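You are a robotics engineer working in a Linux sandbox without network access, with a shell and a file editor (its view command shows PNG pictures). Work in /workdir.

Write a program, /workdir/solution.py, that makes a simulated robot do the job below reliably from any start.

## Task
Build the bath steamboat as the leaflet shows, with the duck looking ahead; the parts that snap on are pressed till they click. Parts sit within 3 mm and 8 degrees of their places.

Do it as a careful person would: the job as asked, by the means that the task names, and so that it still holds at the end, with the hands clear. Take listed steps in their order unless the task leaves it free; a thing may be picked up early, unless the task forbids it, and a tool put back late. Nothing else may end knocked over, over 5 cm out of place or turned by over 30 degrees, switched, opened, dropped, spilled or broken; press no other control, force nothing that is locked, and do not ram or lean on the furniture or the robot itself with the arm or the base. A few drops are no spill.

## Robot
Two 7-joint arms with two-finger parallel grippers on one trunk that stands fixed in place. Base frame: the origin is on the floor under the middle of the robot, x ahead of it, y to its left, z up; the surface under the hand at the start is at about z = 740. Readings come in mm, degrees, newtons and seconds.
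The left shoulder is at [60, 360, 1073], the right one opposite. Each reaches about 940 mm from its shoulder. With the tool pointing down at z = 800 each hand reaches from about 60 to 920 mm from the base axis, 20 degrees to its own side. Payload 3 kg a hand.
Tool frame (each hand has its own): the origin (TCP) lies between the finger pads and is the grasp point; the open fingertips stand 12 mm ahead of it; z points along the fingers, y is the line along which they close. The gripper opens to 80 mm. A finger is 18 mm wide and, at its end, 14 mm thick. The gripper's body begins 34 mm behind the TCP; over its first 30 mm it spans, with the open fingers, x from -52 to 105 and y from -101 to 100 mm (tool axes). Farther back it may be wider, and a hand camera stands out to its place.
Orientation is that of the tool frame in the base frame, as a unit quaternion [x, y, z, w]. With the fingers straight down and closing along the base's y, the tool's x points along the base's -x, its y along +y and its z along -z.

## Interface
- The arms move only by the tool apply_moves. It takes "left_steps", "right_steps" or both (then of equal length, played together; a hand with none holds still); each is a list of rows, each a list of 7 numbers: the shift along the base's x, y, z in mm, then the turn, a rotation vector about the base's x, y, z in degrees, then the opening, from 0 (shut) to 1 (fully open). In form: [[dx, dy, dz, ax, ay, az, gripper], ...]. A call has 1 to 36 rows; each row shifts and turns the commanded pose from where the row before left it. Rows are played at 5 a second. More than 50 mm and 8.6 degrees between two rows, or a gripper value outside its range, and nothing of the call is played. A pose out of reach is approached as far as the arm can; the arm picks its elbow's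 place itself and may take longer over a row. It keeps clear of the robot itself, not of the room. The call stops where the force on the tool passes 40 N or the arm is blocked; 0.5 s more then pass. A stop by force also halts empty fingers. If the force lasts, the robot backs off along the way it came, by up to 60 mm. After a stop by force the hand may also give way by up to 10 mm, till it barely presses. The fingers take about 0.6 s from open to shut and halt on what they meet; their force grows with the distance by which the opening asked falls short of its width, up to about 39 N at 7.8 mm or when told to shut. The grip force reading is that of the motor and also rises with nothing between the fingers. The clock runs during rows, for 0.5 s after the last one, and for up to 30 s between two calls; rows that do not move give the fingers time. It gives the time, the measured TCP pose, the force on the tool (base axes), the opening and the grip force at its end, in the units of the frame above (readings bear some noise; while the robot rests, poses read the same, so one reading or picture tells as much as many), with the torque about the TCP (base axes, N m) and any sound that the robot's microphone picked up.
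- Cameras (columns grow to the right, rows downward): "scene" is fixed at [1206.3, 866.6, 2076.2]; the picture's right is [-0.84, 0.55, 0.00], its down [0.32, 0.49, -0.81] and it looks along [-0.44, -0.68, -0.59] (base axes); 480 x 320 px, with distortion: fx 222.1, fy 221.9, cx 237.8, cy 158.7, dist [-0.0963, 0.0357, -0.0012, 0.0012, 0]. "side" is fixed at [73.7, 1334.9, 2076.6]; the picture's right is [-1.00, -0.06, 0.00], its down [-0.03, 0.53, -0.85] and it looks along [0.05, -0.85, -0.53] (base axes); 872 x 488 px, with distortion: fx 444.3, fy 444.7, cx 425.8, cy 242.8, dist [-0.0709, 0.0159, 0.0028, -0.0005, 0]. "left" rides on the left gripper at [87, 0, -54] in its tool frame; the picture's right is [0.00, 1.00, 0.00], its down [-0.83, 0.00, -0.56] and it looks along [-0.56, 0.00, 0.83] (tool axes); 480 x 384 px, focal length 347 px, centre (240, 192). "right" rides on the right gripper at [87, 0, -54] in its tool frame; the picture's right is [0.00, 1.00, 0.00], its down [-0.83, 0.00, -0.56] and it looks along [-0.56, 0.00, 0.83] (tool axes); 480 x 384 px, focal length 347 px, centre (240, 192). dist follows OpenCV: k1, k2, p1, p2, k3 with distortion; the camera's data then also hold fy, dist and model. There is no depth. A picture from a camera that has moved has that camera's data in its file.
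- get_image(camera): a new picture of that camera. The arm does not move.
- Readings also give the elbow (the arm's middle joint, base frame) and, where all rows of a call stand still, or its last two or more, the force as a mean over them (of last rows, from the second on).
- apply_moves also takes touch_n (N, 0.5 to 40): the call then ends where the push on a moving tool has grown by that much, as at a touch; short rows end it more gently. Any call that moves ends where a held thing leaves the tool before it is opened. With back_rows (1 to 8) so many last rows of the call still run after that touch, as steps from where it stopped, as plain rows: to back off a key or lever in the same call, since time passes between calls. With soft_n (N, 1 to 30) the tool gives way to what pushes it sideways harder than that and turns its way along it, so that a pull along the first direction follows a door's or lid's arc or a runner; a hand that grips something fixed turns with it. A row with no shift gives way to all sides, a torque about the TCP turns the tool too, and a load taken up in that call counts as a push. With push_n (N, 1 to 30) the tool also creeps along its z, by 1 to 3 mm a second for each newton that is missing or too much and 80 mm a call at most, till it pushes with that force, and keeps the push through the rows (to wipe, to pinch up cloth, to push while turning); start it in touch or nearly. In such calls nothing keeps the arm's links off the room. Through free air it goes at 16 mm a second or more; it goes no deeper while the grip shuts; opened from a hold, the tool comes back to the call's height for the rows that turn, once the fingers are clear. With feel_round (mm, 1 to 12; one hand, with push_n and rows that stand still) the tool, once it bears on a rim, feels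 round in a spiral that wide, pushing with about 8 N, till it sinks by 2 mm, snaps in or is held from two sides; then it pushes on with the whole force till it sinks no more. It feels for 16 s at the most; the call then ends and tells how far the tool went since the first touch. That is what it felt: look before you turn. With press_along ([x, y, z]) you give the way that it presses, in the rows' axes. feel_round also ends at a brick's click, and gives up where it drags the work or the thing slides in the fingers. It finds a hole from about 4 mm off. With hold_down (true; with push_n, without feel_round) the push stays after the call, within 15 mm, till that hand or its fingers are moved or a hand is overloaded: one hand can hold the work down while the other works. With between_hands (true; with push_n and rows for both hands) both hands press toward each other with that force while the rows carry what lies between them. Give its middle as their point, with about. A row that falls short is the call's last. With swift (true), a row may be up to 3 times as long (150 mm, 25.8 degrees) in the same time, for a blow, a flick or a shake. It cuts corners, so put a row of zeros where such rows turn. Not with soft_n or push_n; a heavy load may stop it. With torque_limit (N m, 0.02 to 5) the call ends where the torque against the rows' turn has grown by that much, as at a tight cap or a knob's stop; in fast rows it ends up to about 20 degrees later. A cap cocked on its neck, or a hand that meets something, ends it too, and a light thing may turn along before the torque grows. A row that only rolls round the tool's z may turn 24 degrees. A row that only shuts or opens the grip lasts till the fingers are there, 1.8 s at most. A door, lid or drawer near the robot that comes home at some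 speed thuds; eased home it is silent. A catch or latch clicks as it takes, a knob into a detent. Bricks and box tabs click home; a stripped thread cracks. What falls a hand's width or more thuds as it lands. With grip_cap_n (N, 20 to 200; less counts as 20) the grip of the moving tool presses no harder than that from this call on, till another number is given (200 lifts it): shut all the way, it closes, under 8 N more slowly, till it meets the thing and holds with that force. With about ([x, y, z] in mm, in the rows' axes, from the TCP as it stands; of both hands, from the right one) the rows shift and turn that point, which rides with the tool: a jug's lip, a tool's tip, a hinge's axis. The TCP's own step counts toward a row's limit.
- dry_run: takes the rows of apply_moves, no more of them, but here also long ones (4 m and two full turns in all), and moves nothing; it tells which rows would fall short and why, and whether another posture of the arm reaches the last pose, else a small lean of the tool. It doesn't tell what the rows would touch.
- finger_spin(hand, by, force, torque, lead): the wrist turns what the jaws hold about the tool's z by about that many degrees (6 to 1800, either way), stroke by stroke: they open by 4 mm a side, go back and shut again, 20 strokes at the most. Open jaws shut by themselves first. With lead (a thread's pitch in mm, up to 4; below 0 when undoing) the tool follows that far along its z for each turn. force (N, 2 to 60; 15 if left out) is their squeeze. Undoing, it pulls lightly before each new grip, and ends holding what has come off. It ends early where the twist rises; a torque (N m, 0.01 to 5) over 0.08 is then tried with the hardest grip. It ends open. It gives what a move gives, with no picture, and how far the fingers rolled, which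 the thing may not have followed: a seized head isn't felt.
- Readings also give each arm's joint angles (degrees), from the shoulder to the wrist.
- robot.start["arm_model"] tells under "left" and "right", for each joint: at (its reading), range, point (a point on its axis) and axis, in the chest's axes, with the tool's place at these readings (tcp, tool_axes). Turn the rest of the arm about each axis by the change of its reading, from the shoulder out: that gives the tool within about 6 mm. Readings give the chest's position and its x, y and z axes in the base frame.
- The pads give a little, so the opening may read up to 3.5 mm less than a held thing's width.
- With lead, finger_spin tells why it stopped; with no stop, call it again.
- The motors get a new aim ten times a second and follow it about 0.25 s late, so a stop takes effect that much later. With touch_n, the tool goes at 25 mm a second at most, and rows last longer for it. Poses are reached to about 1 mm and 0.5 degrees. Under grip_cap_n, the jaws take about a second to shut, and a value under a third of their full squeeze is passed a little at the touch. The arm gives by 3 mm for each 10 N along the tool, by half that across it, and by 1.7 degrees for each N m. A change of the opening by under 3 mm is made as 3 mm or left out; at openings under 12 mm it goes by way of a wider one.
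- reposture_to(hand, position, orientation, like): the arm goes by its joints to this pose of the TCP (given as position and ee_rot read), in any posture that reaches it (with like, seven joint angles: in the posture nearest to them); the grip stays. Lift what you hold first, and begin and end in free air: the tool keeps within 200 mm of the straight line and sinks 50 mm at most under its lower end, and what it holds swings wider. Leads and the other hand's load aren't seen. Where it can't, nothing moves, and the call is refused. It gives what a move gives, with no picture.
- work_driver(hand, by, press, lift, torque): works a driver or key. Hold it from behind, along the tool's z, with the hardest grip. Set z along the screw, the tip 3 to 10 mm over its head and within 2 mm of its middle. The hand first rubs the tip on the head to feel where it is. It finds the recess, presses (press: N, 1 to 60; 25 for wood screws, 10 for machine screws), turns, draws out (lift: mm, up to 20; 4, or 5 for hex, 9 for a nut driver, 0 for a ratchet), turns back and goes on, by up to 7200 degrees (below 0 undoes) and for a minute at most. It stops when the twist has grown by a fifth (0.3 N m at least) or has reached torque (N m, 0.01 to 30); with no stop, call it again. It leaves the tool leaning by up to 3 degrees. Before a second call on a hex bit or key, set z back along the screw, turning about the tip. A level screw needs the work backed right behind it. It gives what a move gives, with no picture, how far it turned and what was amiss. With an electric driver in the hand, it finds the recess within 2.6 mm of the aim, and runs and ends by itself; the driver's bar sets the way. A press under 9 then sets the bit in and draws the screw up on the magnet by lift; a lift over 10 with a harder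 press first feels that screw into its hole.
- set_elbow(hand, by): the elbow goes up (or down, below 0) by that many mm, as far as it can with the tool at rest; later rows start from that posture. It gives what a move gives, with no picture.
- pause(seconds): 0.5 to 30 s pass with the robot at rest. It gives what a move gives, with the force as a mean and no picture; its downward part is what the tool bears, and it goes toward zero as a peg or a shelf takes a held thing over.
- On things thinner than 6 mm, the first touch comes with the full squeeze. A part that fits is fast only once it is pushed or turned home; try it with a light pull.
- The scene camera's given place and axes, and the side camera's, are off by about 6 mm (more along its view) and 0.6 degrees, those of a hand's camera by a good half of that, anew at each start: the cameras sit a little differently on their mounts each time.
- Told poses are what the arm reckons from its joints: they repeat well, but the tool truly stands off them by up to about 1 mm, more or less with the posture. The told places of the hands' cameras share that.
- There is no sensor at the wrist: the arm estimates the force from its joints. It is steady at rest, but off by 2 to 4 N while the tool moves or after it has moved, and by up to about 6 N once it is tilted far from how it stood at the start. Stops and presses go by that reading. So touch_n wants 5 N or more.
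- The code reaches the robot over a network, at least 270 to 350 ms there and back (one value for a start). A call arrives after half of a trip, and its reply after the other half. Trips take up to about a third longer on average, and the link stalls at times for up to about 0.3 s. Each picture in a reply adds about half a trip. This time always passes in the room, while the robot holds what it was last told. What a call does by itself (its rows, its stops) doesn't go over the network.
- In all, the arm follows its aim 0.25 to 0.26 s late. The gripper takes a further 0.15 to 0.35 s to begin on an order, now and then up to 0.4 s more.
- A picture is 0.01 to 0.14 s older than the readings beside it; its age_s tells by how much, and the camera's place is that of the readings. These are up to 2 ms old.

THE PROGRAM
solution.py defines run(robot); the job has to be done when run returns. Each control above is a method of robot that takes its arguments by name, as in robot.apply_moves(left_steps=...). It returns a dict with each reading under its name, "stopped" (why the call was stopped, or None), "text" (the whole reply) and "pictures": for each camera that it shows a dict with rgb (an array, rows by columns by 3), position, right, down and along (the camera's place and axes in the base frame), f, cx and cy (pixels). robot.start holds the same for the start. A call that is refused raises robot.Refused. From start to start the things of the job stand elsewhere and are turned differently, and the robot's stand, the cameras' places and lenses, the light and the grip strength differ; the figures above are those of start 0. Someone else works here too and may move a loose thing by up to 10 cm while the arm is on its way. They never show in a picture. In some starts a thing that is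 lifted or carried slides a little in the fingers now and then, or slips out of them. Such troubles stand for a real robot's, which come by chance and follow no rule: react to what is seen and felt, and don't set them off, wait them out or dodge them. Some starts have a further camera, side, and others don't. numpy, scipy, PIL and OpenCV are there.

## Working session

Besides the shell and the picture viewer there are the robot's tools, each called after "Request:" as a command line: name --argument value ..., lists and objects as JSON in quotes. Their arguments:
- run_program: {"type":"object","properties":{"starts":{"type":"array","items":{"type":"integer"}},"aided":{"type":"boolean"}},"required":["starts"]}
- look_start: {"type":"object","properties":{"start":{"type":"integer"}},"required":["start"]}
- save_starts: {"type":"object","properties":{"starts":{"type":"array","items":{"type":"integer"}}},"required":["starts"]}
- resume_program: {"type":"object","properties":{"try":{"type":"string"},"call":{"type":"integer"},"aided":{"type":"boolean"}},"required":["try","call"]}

Start 0 reads:
time: 0.0
left_position: [578.7, 201.3, 1065.0]
left_ee_rot: [0.0, 1.0, 0.0, 0.001]
left_wrist_force: [0.2, 0.1, -0.3]
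left_ft_torque: [-0.02, 0.01, 0.01]
left_grip_width: 79.9
left_grip_force: 0.0
left_joint angles: [12.3, -0.5, 4.7, 120.1, 0.0, 60.4, 17.0]
left_elbow: [136.0, 337.1, 1390.2]
right_position: [622.4, -225.4, 1015.4]
right_ee_rot: [0.0, 1.0, 0.0, 0.0]
right_wrist_force: [0.2, 0.0, -0.1]
right_ft_torque: [0.0, 0.01, 0.0]
right_grip_width: 79.9
right_grip_force: 0.1
right_joint angles: [8.5, 8.4, 5.1, 116.4, -0.9, 55.3, 14.1]
right_elbow: [185.1, -334.0, 1373.9]
chest position: [-0.1, -0.0, 1073.0]
chest axes: [[1.0, 0.0, 0.0], [0.0, 1.0, 0.0], [0.0, 0.0, 1.0]]
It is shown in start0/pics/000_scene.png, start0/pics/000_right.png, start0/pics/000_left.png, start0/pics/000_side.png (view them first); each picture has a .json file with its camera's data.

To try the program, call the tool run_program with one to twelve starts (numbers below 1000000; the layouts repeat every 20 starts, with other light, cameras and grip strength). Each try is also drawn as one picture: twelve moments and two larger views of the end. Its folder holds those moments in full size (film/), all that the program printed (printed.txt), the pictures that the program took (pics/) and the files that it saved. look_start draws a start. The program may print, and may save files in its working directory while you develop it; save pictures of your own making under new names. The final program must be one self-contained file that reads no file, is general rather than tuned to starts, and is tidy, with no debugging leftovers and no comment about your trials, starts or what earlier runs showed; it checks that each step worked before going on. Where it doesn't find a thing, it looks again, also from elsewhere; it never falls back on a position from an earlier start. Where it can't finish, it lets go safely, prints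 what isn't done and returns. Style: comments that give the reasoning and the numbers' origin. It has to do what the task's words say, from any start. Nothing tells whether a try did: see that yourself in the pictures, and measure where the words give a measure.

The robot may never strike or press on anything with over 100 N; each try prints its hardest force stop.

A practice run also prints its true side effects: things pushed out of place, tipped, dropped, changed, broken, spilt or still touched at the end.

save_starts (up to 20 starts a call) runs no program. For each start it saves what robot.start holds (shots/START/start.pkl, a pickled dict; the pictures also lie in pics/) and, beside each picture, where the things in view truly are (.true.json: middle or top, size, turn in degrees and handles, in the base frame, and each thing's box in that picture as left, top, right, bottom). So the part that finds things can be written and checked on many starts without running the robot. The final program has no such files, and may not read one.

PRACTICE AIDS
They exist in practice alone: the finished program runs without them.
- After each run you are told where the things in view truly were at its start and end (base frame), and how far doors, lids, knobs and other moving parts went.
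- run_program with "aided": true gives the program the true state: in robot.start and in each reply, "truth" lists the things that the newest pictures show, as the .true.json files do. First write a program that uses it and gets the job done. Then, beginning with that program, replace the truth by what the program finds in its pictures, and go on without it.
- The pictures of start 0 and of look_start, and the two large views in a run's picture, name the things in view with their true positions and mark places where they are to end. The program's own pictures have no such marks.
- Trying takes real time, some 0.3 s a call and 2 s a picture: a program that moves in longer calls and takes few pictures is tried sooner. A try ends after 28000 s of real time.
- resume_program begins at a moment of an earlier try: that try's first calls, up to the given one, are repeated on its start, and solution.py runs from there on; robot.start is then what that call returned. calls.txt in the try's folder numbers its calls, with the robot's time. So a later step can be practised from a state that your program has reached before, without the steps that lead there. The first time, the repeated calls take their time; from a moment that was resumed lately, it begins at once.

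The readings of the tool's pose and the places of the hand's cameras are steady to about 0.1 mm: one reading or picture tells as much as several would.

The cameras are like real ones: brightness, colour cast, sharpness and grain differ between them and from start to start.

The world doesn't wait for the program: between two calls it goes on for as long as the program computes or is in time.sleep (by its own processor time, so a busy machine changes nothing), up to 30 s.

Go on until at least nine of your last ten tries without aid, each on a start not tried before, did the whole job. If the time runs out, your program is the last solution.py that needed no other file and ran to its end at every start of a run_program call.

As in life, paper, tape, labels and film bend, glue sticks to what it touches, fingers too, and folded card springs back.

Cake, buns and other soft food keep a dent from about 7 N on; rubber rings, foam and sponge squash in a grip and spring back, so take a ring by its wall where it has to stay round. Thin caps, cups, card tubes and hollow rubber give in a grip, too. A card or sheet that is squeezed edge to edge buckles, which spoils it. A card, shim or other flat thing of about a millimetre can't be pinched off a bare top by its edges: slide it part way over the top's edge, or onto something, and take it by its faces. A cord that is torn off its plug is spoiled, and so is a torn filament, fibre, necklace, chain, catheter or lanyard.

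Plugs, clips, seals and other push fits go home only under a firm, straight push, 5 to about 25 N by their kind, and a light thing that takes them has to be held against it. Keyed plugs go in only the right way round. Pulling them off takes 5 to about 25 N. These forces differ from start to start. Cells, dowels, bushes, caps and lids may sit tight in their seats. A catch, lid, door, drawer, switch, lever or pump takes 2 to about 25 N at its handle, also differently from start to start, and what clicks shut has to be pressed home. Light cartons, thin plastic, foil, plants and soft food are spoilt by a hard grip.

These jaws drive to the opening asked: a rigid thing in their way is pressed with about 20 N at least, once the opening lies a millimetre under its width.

```bash
cd /workdir; ls -laR . | head -60; cat start0/pics/*.json; nproc; free -g; python3 -c "import cv2, scipy, numpy; print(cv2.__version__, scipy.__version__, numpy.__version__)"
```

```text
.:
total 16
drwxr-xr-x  4 agent agent 4096 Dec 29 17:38 .
drwxr-xr-x 22 root  root  4096 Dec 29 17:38 ..
drwxr-xr-x  2 agent agent 4096 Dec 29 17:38 pics
drwxr-xr-x  3 agent agent 4096 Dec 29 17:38 start0

./pics:
total 8
drwxr-xr-x 2 agent agent 4096 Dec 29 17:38 .
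drwxr-xr-x 4 agent agent 4096 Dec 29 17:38 ..

./start0:
total 12
drwxr-xr-x 3 agent agent 4096 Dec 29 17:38 .
drwxr-xr-x 4 agent agent 4096 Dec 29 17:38 ..
drwxr-xr-x 2 agent agent 4096 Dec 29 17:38 pics

./start0/pics:
total 1488
drwxr-xr-x 2 agent agent   4096 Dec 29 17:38 .
drwxr-xr-x 3 agent agent   4096 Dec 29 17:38 ..
-rw-r--r-- 1 agent agent    192 Jan  1  1970 000_left.json
-rw-r--r-- 1 agent agent 232615 Jan  1  1970 000_left.png
-rw-r--r-- 1 agent agent    193 Jan  1  1970 000_right.json
-rw-r--r-- 1 agent agent 261744 Jan  1  1970 000_right.png
-rw-r--r-- 1 agent agent    276 Jan  1  1970 000_scene.json
-rw-r--r-- 1 agent agent 276883 Jan  1  1970 000_scene.png
-rw-r--r-- 1 agent agent    276 Jan  1  1970 000_side.json
-rw-r--r-- 1 agent agent 720912 Jan  1  1970 000_side.png
{"position": [491.0, 201.3, 1119.5], "right": [-0.0011, 1.0, 0.0024], "down": [0.827, -0.0004, 0.5623], "along": [0.5623, 0.0026, -0.827], "f": 347.2, "cx": 240.0, "cy": 192.0, "age_s": 0.028}{"position": [536.1, -224.9, 1068.5], "right": [-0.0004, 1.0, 0.0024], "down": [0.8279, -0.001, 0.5609], "along": [0.5609, 0.0022, -0.8279], "f": 347.2, "cx": 240.0, "cy": 192.0, "age_s": 0.04}{"position": [1206.3, 866.6, 2076.2], "right": [-0.8366, 0.5479, 0.0], "down": [0.3212, 0.4905, -0.8101], "along": [-0.4438, -0.6777, -0.5863], "f": 222.1, "cx": 237.8, "cy": 158.7, "fy": 221.9, "dist": [-0.0963, 0.0357, -0.0012, 0.0012, 0], "model": "radial", "age_s": 0.039}{"position": [73.7, 1334.9, 2076.6], "right": [-0.9982, -0.0592, 0.0], "down": [-0.0311, 0.5254, -0.8503], "along": [0.0503, -0.8488, -0.5263], "f": 444.3, "cx": 425.8, "cy": 242.8, "fy": 444.7, "dist": [-0.0709, 0.0159, 0.0028, -0.0005, 0], "model": "radial", "age_s": 0.023}2
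               total        used        free      shared  buff/cache   available
Mem:               3           0           3           0           0           3
Swap:              0           0           0
4.12.0 1.16.1 2.3.5
```

View /workdir/start0/pics/000_scene.png

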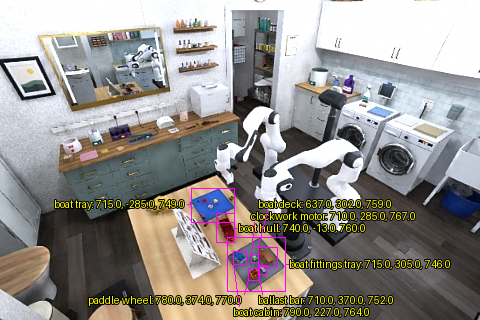

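View /workdir/start0/pics/000_right.png

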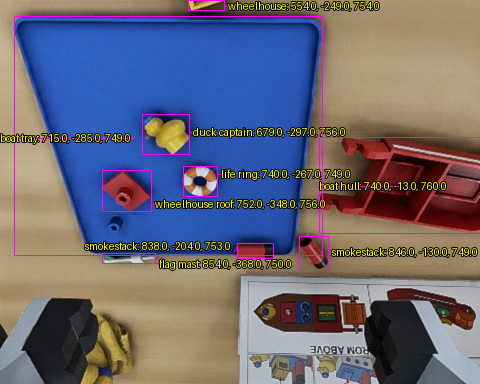

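View /workdir/start0/pics/000_left.png

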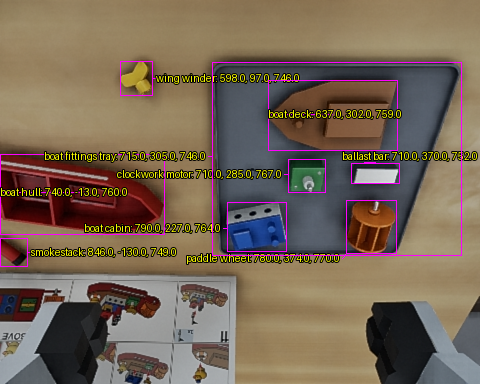

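View /workdir/start0/pics/000_side.png

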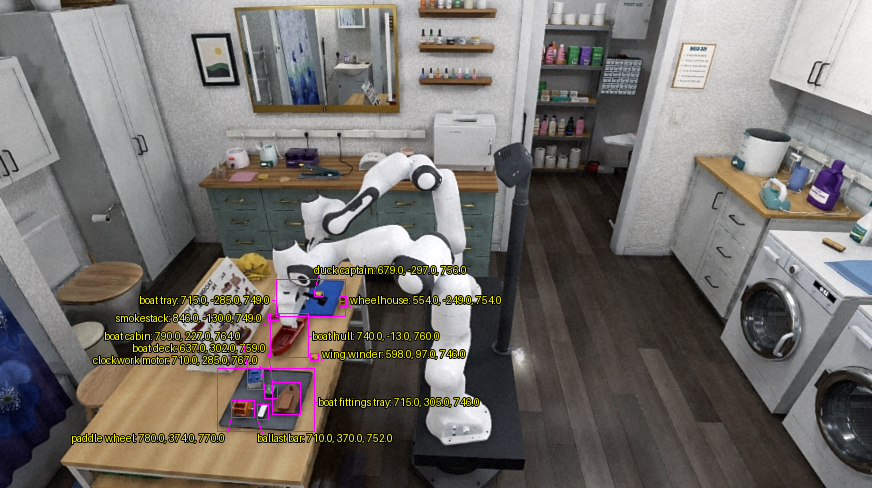

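Request:
save_starts --starts '[0,1,2,3,4,5,6,7,8,9,10,11,12,13,14,15,16,17,18,19]'

```text
shots/0: start.pkl, pics/000_scene.true.json, pics/000_right.true.json, pics/000_left.true.json, pics/000_side.true.json
shots/1: start.pkl, pics/000_scene.true.json, pics/000_right.true.json, pics/000_left.true.json, pics/000_side.true.json
shots/2: start.pkl, pics/000_scene.true.json, pics/000_right.true.json, pics/000_left.true.json, pics/000_side.true.json
shots/3: start.pkl, pics/000_scene.true.json, pics/000_right.true.json, pics/000_left.true.json, pics/000_side.true.json
shots/4: start.pkl, pics/000_scene.true.json, pics/000_right.true.json, pics/000_left.true.json, pics/000_side.true.json
shots/5: start.pkl, pics/000_scene.true.json, pics/000_right.true.json, pics/000_left.true.json, pics/000_side.true.json
shots/6: start.pkl, pics/000_scene.true.json, pics/000_right.true.json, pics/000_left.true.json, pics/000_side.true.json
shots/7: start.pkl, pics/000_scene.true.json, pics/000_right.true.json, pics/000_left.true.json, pics/000_side.true.json
shots/8: start.pkl, pics/000_scene.true.json, pics/000_right.true.json, pics/000_left.true.json, pics/000_side.true.json
shots/9: start.pkl, pics/000_scene.true.json, pics/000_right.true.json, pics/000_left.true.json, pics/000_side.true.json
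shots/10: start.pkl, pics/000_scene.true.json, pics/000_right.true.json, pics/000_left.true.json, pics/000_side.true.json
shots/11: start.pkl, pics/000_scene.true.json, pics/000_right.true.json, pics/000_left.true.json, pics/000_side.true.json
shots/12: start.pkl, pics/000_scene.true.json, pics/000_right.true.json, pics/000_left.true.json, pics/000_side.true.json
shots/13: start.pkl, pics/000_scene.true.json, pics/000_right.true.json, pics/000_left.true.json, pics/000_side.true.json
shots/14: start.pkl, pics/000_scene.true.json, pics/000_right.true.json, pics/000_left.true.json, pics/000_side.true.json
shots/15: start.pkl, pics/000_scene.true.json, pics/000_right.true.json, pics/000_left.true.json, pics/000_side.true.json
shots/16: start.pkl, pics/000_scene.true.json, pics/000_right.true.json, pics/000_left.true.json, pics/000_side.true.json
shots/17: start.pkl, pics/000_scene.true.json, pics/000_right.true.json, pics/000_left.true.json, pics/000_side.true.json
shots/18: start.pkl, pics/000_scene.true.json, pics/000_right.true.json, pics/000_left.true.json, pics/000_side.true.json
shots/19: start.pkl, pics/000_scene.true.json, pics/000_right.true.json, pics/000_left.true.json, pics/000_side.true.json
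```

```bash
cd /workdir; ls shots/0 shots/0/pics; cat shots/0/pics/000_right.true.json; echo; cat shots/0/pics/000_left.true.json; echo; cat shots/0/pics/000_side.true.json; python3 -c "
import pickle
s=pickle.load(open('shots/0/start.pkl','rb'))
for k,v in s.items():
    if k=='pictures':
        for c,p in v.items(): print(c,{a:(b if a!='rgb' else b.shape) for a,b in p.items()})
    else: print(k,':',v)
"; pip list 2>/dev/null; which gcc g++ cc clang
```

```text
shots/0:
pics
start.pkl

shots/0/pics:
000_left.json
000_left.png
000_left.true.json
000_right.json
000_right.png
000_right.true.json
000_scene.json
000_scene.png
000_scene.true.json
000_side.json
000_side.png
000_side.true.json
{"time_s": 0.0, "things": [{"name": "boat hull", "centre": [740.0, -13.0, 760.0], "size": [238.0, 80.0, 40.0], "yaw": 79.0, "tilt": 0, "foot_top_z": [740.0, 780.0], "box": [319, 137, 480, 233]}, {"name": "ballast bar", "centre": [710.0, 370.0, 752.0], "size": [50.0, 20.0, 16.0], "yaw": -90.0, "tilt": 0, "foot_top_z": [744.0, 760.0]}, {"name": "clockwork motor", "centre": [710.0, 285.0, 767.0], "size": [38.0, 32.0, 46.0], "yaw": -90.0, "tilt": 0, "foot_top_z": [744.0, 790.0]}, {"name": "paddle wheel", "centre": [780.0, 374.0, 770.0], "size": [52.0, 52.0, 82.0], "yaw": -90.0, "tilt": 90, "foot_top_z": [743.0, 797.0]}, {"name": "flag mast", "centre": [854.0, -368.0, 750.0], "size": [32.0, 13.0, 70.0], "yaw": 14.0, "tilt": 95, "foot_top_z": [734.0, 766.0], "box": [102, 253, 155, 263]}, {"name": "life ring", "centre": [740.0, -267.0, 749.0], "size": [36.0, 36.0, 10.0], "yaw": 9.0, "tilt": 0, "foot_top_z": [744.0, 754.0], "box": [183, 166, 217, 196]}, {"name": "wing winder", "centre": [598.0, 97.0, 746.0], "size": [34.0, 14.0, 27.0], "yaw": -55.0, "tilt": 104, "foot_top_z": [736.0, 756.0]},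 {"name": "boat deck", "centre": [637.0, 302.0, 759.0], "size": [134.0, 80.0, 31.0], "yaw": -90.0, "tilt": 0, "foot_top_z": [744.0, 775.0]}, {"name": "boat cabin", "centre": [790.0, 227.0, 764.0], "size": [70.0, 46.0, 41.0], "yaw": -76.0, "tilt": 0, "foot_top_z": [744.0, 785.0]}, {"name": "smokestack", "centre": [846.0, -130.0, 749.0], "size": [19.0, 19.0, 44.0], "yaw": -148.0, "tilt": 89, "foot_top_z": [739.0, 759.0], "box": [299, 236, 328, 269]}, {"name": "smokestack", "centre": [838.0, -204.0, 753.0], "size": [19.0, 19.0, 44.0], "yaw": -6.0, "tilt": 89, "foot_top_z": [742.0, 764.0], "box": [237, 243, 273, 258]}, {"name": "wheelhouse", "centre": [554.0, -249.0, 754.0], "size": [28.0, 34.0, 28.0], "yaw": 16.0, "tilt": 0, "foot_top_z": [740.0, 768.0], "box": [188, 0, 224, 10]}, {"name": "wheelhouse roof", "centre": [752.0, -348.0, 756.0], "size": [34.0, 42.0, 24.0], "yaw": 127.0, "tilt": 0, "foot_top_z": [744.0, 768.0], "box": [102, 170, 151, 211]}, {"name": "duck captain", "centre": [679.0, -297.0, 756.0], "size": [42.0, 27.0, 41.0], "yaw": -46.0, "tilt": 99, "foot_top_z": [735.0, 776.0], "box": [142, 114, 189, 154]}, {"name": "boat tray", "centre": [715.0, -285.0, 749.0], "size": [260.0, 270.0, 19.0], "yaw": -90.0, "tilt": 0, "foot_top_z": [740.0, 758.0], "box": [14, 16, 322, 255]}, {"name": "boat fittings tray", "centre": [715.0, 305.0, 746.0], "size": [260.0, 270.0, 12.0], "yaw": -90.0, "tilt": 0, "foot_top_z": [740.0, 752.0]}]}
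{"time_s": 0.0, "things": [{"name": "boat hull", "centre": [740.0, -13.0, 760.0], "size": [238.0, 80.0, 40.0], "yaw": 79.0, "tilt": 0, "foot_top_z": [740.0, 780.0], "box": [0, 154, 164, 234]}, {"name": "ballast bar", "centre": [710.0, 370.0, 752.0], "size": [50.0, 20.0, 16.0], "yaw": -90.0, "tilt": 0, "foot_top_z": [744.0, 760.0], "box": [351, 163, 399, 183]}, {"name": "clockwork motor", "centre": [710.0, 285.0, 767.0], "size": [38.0, 32.0, 46.0], "yaw": -90.0, "tilt": 0, "foot_top_z": [744.0, 790.0], "box": [288, 159, 325, 192]}, {"name": "paddle wheel", "centre": [780.0, 374.0, 770.0], "size": [52.0, 52.0, 82.0], "yaw": -90.0, "tilt": 90, "foot_top_z": [743.0, 797.0], "box": [346, 200, 396, 253]}, {"name": "flag mast", "centre": [854.0, -368.0, 750.0], "size": [32.0, 13.0, 70.0], "yaw": 14.0, "tilt": 95, "foot_top_z": [734.0, 766.0]}, {"name": "life ring", "centre": [740.0, -267.0, 749.0], "size": [36.0, 36.0, 10.0], "yaw": 9.0, "tilt": 0, "foot_top_z": [744.0, 754.0]}, {"name": "wing winder", "centre": [598.0, 97.0, 746.0], "size": [34.0, 14.0, 27.0], "yaw": -55.0, "tilt": 104, "foot_top_z": [736.0, 756.0], "box": [120, 61, 152, 95]}, {"name": "boat deck", "centre": [637.0, 302.0, 759.0], "size": [134.0, 80.0, 31.0], "yaw": -90.0, "tilt": 0, "foot_top_z": [744.0, 775.0], "box": [268, 80, 397, 150]}, {"name": "boat cabin", "centre": [790.0, 227.0, 764.0], "size": [70.0, 46.0, 41.0], "yaw": -76.0, "tilt": 0, "foot_top_z": [744.0, 785.0], "box": [227, 202, 286, 251]}, {"name": "smokestack", "centre": [846.0, -130.0, 749.0], "size": [19.0, 19.0, 44.0], "yaw": -148.0, "tilt": 89, "foot_top_z": [739.0, 759.0], "box": [0, 238, 27, 266]}, {"name": "smokestack", "centre": [838.0, -204.0, 753.0], "size": [19.0, 19.0, 44.0], "yaw": -6.0, "tilt": 89, "foot_top_z": [742.0, 764.0]},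 {"name": "wheelhouse", "centre": [554.0, -249.0, 754.0], "size": [28.0, 34.0, 28.0], "yaw": 16.0, "tilt": 0, "foot_top_z": [740.0, 768.0]}, {"name": "wheelhouse roof", "centre": [752.0, -348.0, 756.0], "size": [34.0, 42.0, 24.0], "yaw": 127.0, "tilt": 0, "foot_top_z": [744.0, 768.0]}, {"name": "duck captain", "centre": [679.0, -297.0, 756.0], "size": [42.0, 27.0, 41.0], "yaw": -46.0, "tilt": 99, "foot_top_z": [735.0, 776.0]}, {"name": "boat tray", "centre": [715.0, -285.0, 749.0], "size": [260.0, 270.0, 19.0], "yaw": -90.0, "tilt": 0, "foot_top_z": [740.0, 758.0]}, {"name": "boat fittings tray", "centre": [715.0, 305.0, 746.0], "size": [260.0, 270.0, 12.0], "yaw": -90.0, "tilt": 0, "foot_top_z": [740.0, 752.0], "box": [212, 62, 461, 255]}]}
{"time_s": 0.0, "things": [{"name": "boat hull", "centre": [740.0, -13.0, 760.0], "size": [238.0, 80.0, 40.0], "yaw": 79.0, "tilt": 0, "foot_top_z": [740.0, 780.0], "box": [270, 313, 308, 357]}, {"name": "ballast bar", "centre": [710.0, 370.0, 752.0], "size": [50.0, 20.0, 16.0], "yaw": -90.0, "tilt": 0, "foot_top_z": [744.0, 760.0], "box": [257, 404, 268, 419]}, {"name": "clockwork motor", "centre": [710.0, 285.0, 767.0], "size": [38.0, 32.0, 46.0], "yaw": -90.0, "tilt": 0, "foot_top_z": [744.0, 790.0], "box": [264, 385, 277, 398]}, {"name": "paddle wheel", "centre": [780.0, 374.0, 770.0], "size": [52.0, 52.0, 82.0], "yaw": -90.0, "tilt": 90, "foot_top_z": [743.0, 797.0], "box": [231, 400, 254, 417]}, {"name": "flag mast", "centre": [854.0, -368.0, 750.0], "size": [32.0, 13.0, 70.0], "yaw": 14.0, "tilt": 95, "foot_top_z": [734.0, 766.0]}, {"name": "life ring", "centre": [740.0, -267.0, 749.0], "size": [36.0, 36.0, 10.0], "yaw": 9.0, "tilt": 0, "foot_top_z": [744.0, 754.0]}, {"name": "wing winder", "centre": [598.0, 97.0, 746.0], "size":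 [34.0, 14.0, 27.0], "yaw": -55.0, "tilt": 104, "foot_top_z": [736.0, 756.0], "box": [310, 353, 318, 360]}, {"name": "boat deck", "centre": [637.0, 302.0, 759.0], "size": [134.0, 80.0, 31.0], "yaw": -90.0, "tilt": 0, "foot_top_z": [744.0, 775.0], "box": [272, 382, 300, 414]}, {"name": "boat cabin", "centre": [790.0, 227.0, 764.0], "size": [70.0, 46.0, 41.0], "yaw": -76.0, "tilt": 0, "foot_top_z": [744.0, 785.0], "box": [247, 368, 263, 389]}, {"name": "smokestack", "centre": [846.0, -130.0, 749.0], "size": [19.0, 19.0, 44.0], "yaw": -148.0, "tilt": 89, "foot_top_z": [739.0, 759.0], "box": [268, 313, 279, 320]}, {"name": "smokestack", "centre": [838.0, -204.0, 753.0], "size": [19.0, 19.0, 44.0], "yaw": -6.0, "tilt": 89, "foot_top_z": [742.0, 764.0]}, {"name": "wheelhouse", "centre": [554.0, -249.0, 754.0], "size": [28.0, 34.0, 28.0], "yaw": 16.0, "tilt": 0, "foot_top_z": [740.0, 768.0], "box": [339, 296, 346, 306]}, {"name": "wheelhouse roof", "centre": [752.0, -348.0, 756.0], "size": [34.0, 42.0, 24.0], "yaw": 127.0, "tilt": 0, "foot_top_z": [744.0, 768.0]}, {"name": "duck captain", "centre": [679.0, -297.0, 756.0], "size": [42.0, 27.0, 41.0], "yaw": -46.0, "tilt": 99, "foot_top_z": [735.0, 776.0], "box": [314, 291, 323, 296]}, {"name": "boat tray", "centre": [715.0, -285.0, 749.0], "size": [260.0, 270.0, 19.0], "yaw": -90.0, "tilt": 0, "foot_top_z": [740.0, 758.0], "box": [276, 279, 345, 316]}, {"name": "boat fittings tray", "centre": [715.0, 305.0, 746.0], "size": [260.0, 270.0, 12.0], "yaw": -90.0, "tilt": 0, "foot_top_z": [740.0, 752.0], "box": [217, 368, 314, 431]}]}stopped : None
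text : time: 0.0
left_position: [578.7, 201.3, 1065.0]
left_ee_rot: [0.0, 1.0, 0.0, 0.001]
left_wrist_force: [0.2, 0.1, -0.3]
left_ft_torque: [-0.02, 0.01, 0.01]
left_grip_width: 79.9
left_grip_force: 0.0
left_joint angles: [12.3, -0.5, 4.7, 120.1, 0.0, 60.4, 17.0]
left_elbow: [136.0, 337.1, 1390.2]
right_position: [622.4, -225.4, 1015.4]
right_ee_rot: [0.0, 1.0, 0.0, 0.0]
right_wrist_force: [0.2, 0.0, -0.1]
right_ft_torque: [0.0, 0.01, 0.0]
right_grip_width: 79.9
right_grip_force: 0.1
right_joint angles: [8.5, 8.4, 5.1, 116.4, -0.9, 55.3, 14.1]
right_elbow: [185.1, -334.0, 1373.9]
chest position: [-0.1, -0.0, 1073.0]
chest axes: [[1.0, 0.0, 0.0], [0.0, 1.0, 0.0], [0.0, 0.0, 1.0]]
time : 0.0
left_position : [578.7, 201.3, 1065.0]
left_ee_rot : [0.0, 1.0, 0.0, 0.001]
left_wrist_force : [0.2, 0.1, -0.3]
left_ft_torque : [-0.02, 0.01, 0.01]
left_grip_width : 79.9
left_grip_force : 0.0
left_joint angles : [12.3, -0.5, 4.7, 120.1, 0.0, 60.4, 17.0]
left_elbow : [136.0, 337.1, 1390.2]
right_position : [622.4, -225.4, 1015.4]
right_ee_rot : [0.0, 1.0, 0.0, 0.0]
right_wrist_force : [0.2, 0.0, -0.1]
right_ft_torque : [0.0, 0.01, 0.0]
right_grip_width : 79.9
right_grip_force : 0.1
right_joint angles : [8.5, 8.4, 5.1, 116.4, -0.9, 55.3, 14.1]
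right_elbow : [185.1, -334.0, 1373.9]
chest position : [-0.1, -0.0, 1073.0]
chest axes : [[1.0, 0.0, 0.0], [0.0, 1.0, 0.0], [0.0, 0.0, 1.0]]
scene {'position': array([1206.3,  866.6, 2076.2]), 'right': array([-0.8366,  0.5479,  0.    ]), 'down': array([ 0.3212,  0.4905, -0.8101]), 'along': array([-0.4438, -0.6777, -0.5863]), 'f': 222.1, 'cx': 237.8, 'cy': 158.7, 'fy': 221.9, 'dist': array([-0.0963,  0.0357, -0.0012,  0.0012,  0.    ]), 'model': 'radial', 'age_s': 0.039, 'rgb': (320, 480, 3)}
right {'position': array([ 536.1, -224.9, 1068.5]), 'right': array([-4.0e-04,  1.0e+00,  2.4e-03]), 'down': array([ 0.8279, -0.001 ,  0.5609]), 'along': array([ 0.5609,  0.0022, -0.8279]), 'f': 347.2, 'cx': 240.0, 'cy': 192.0, 'age_s': 0.04, 'rgb': (384, 480, 3)}
left {'position': array([ 491. ,  201.3, 1119.5]), 'right': array([-0.0011,  1.    ,  0.0024]), 'down': array([ 8.270e-01, -4.000e-04,  5.623e-01]), 'along': array([ 0.5623,  0.0026, -0.827 ]), 'f': 347.2, 'cx': 240.0, 'cy': 192.0, 'age_s': 0.028, 'rgb': (384, 480, 3)}
side {'position': array([  73.7, 1334.9, 2076.6]), 'right': array([-0.9982, -0.0592,  0.    ]), 'down': array([-0.0311,  0.5254, -0.8503]), 'along': array([ 0.0503, -0.8488, -0.5263]), 'f': 444.3, 'cx': 425.8, 'cy': 242.8, 'fy': 444.7, 'dist': array([-0.0709,  0.0159,  0.0028, -0.0005,  0.    ]), 'model': 'radial', 'age_s': 0.023, 'rgb': (488, 872, 3)}
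arm_model : {'left': {'at': [12.28, -0.54, 4.71, 120.12, 0.03, 60.37, 17.02], 'range': [[-164.0, 164.0], [-99.0, 99.0], [-164.0, 164.0], [6.0, 174.0], [-164.0, 164.0], [-33.0, 179.0], [-209.0, 119.0]], 'point': [[60.0, 360.0, 0.0], [60.0, 360.0, 0.0], [57.1, 360.6, 316.0], [136.0, 336.5, 316.8], [494.3, 227.1, 199.0], [494.3, 227.1, 199.0], [578.6, 201.4, 92.0]], 'axis': [[0.0, 0.0, -1.0], [0.2127, 0.9771, 0.0], [0.0092, -0.002, -1.0], [0.2923, 0.9563, 0.0008], [-0.8318, 0.2538, 0.4936], [0.292, 0.9564, 0.0003], [-0.001, 0.0, 1.0]], 'slides': [False, False, False, False, False, False, False], 'tcp': [578.7, 201.4, -8.0], 'tool_axes': [[-1.0, -0.0007, -0.001], [-0.0007, 1.0, 0.0], [0.001, 0.0, -1.0]]}, 'right': {'at': [8.54, 8.43, 5.08, 116.36, -0.89, 55.25, 14.06], 'range': [[-164.0, 164.0], [-99.0, 99.0], [-164.0, 164.0], [6.0, 174.0], [-164.0, 164.0], [-33.0, 179.0], [-209.0, 119.0]], 'point': [[60.0, -360.0, 0.0], [60.0, -360.0, 0.0], [105.8, -353.1, 312.6], [185.1, -333.8, 300.5], [537.1, -246.9, 149.4], [537.1, -246.9, 149.4], [622.4, -225.5, 42.4]], 'axis': [[0.0, 0.0, 1.0], [-0.1484, 0.9889, 0.0], [0.1451, 0.0218, 0.9892], [-0.2344, 0.9721, 0.013], [0.7969, 0.1998, -0.5701], [-0.243, 0.97, 0.0003], [-0.0003, 0.0002, -1.0]], 'slides': [False, False, False, False, False, False, False], 'tcp': [622.4, -225.5, -57.6], 'tool_axes': [[-1.0, 0.0, 0.0003], [0.0, 1.0, 0.0002], [-0.0003, 0.0002, -1.0]]}}which: no gcc in (/usr/local/sbin:/usr/local/bin:/usr/sbin:/usr/bin:/sbin:/bin)
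which: no g++ in (/usr/local/sbin:/usr/local/bin:/usr/sbin:/usr/bin:/sbin:/bin)
which: no cc in (/usr/local/sbin:/usr/local/bin:/usr/sbin:/usr/bin:/sbin:/bin)
which: no clang in (/usr/local/sbin:/usr/local/bin:/usr/sbin:/usr/bin:/sbin:/bin)
```

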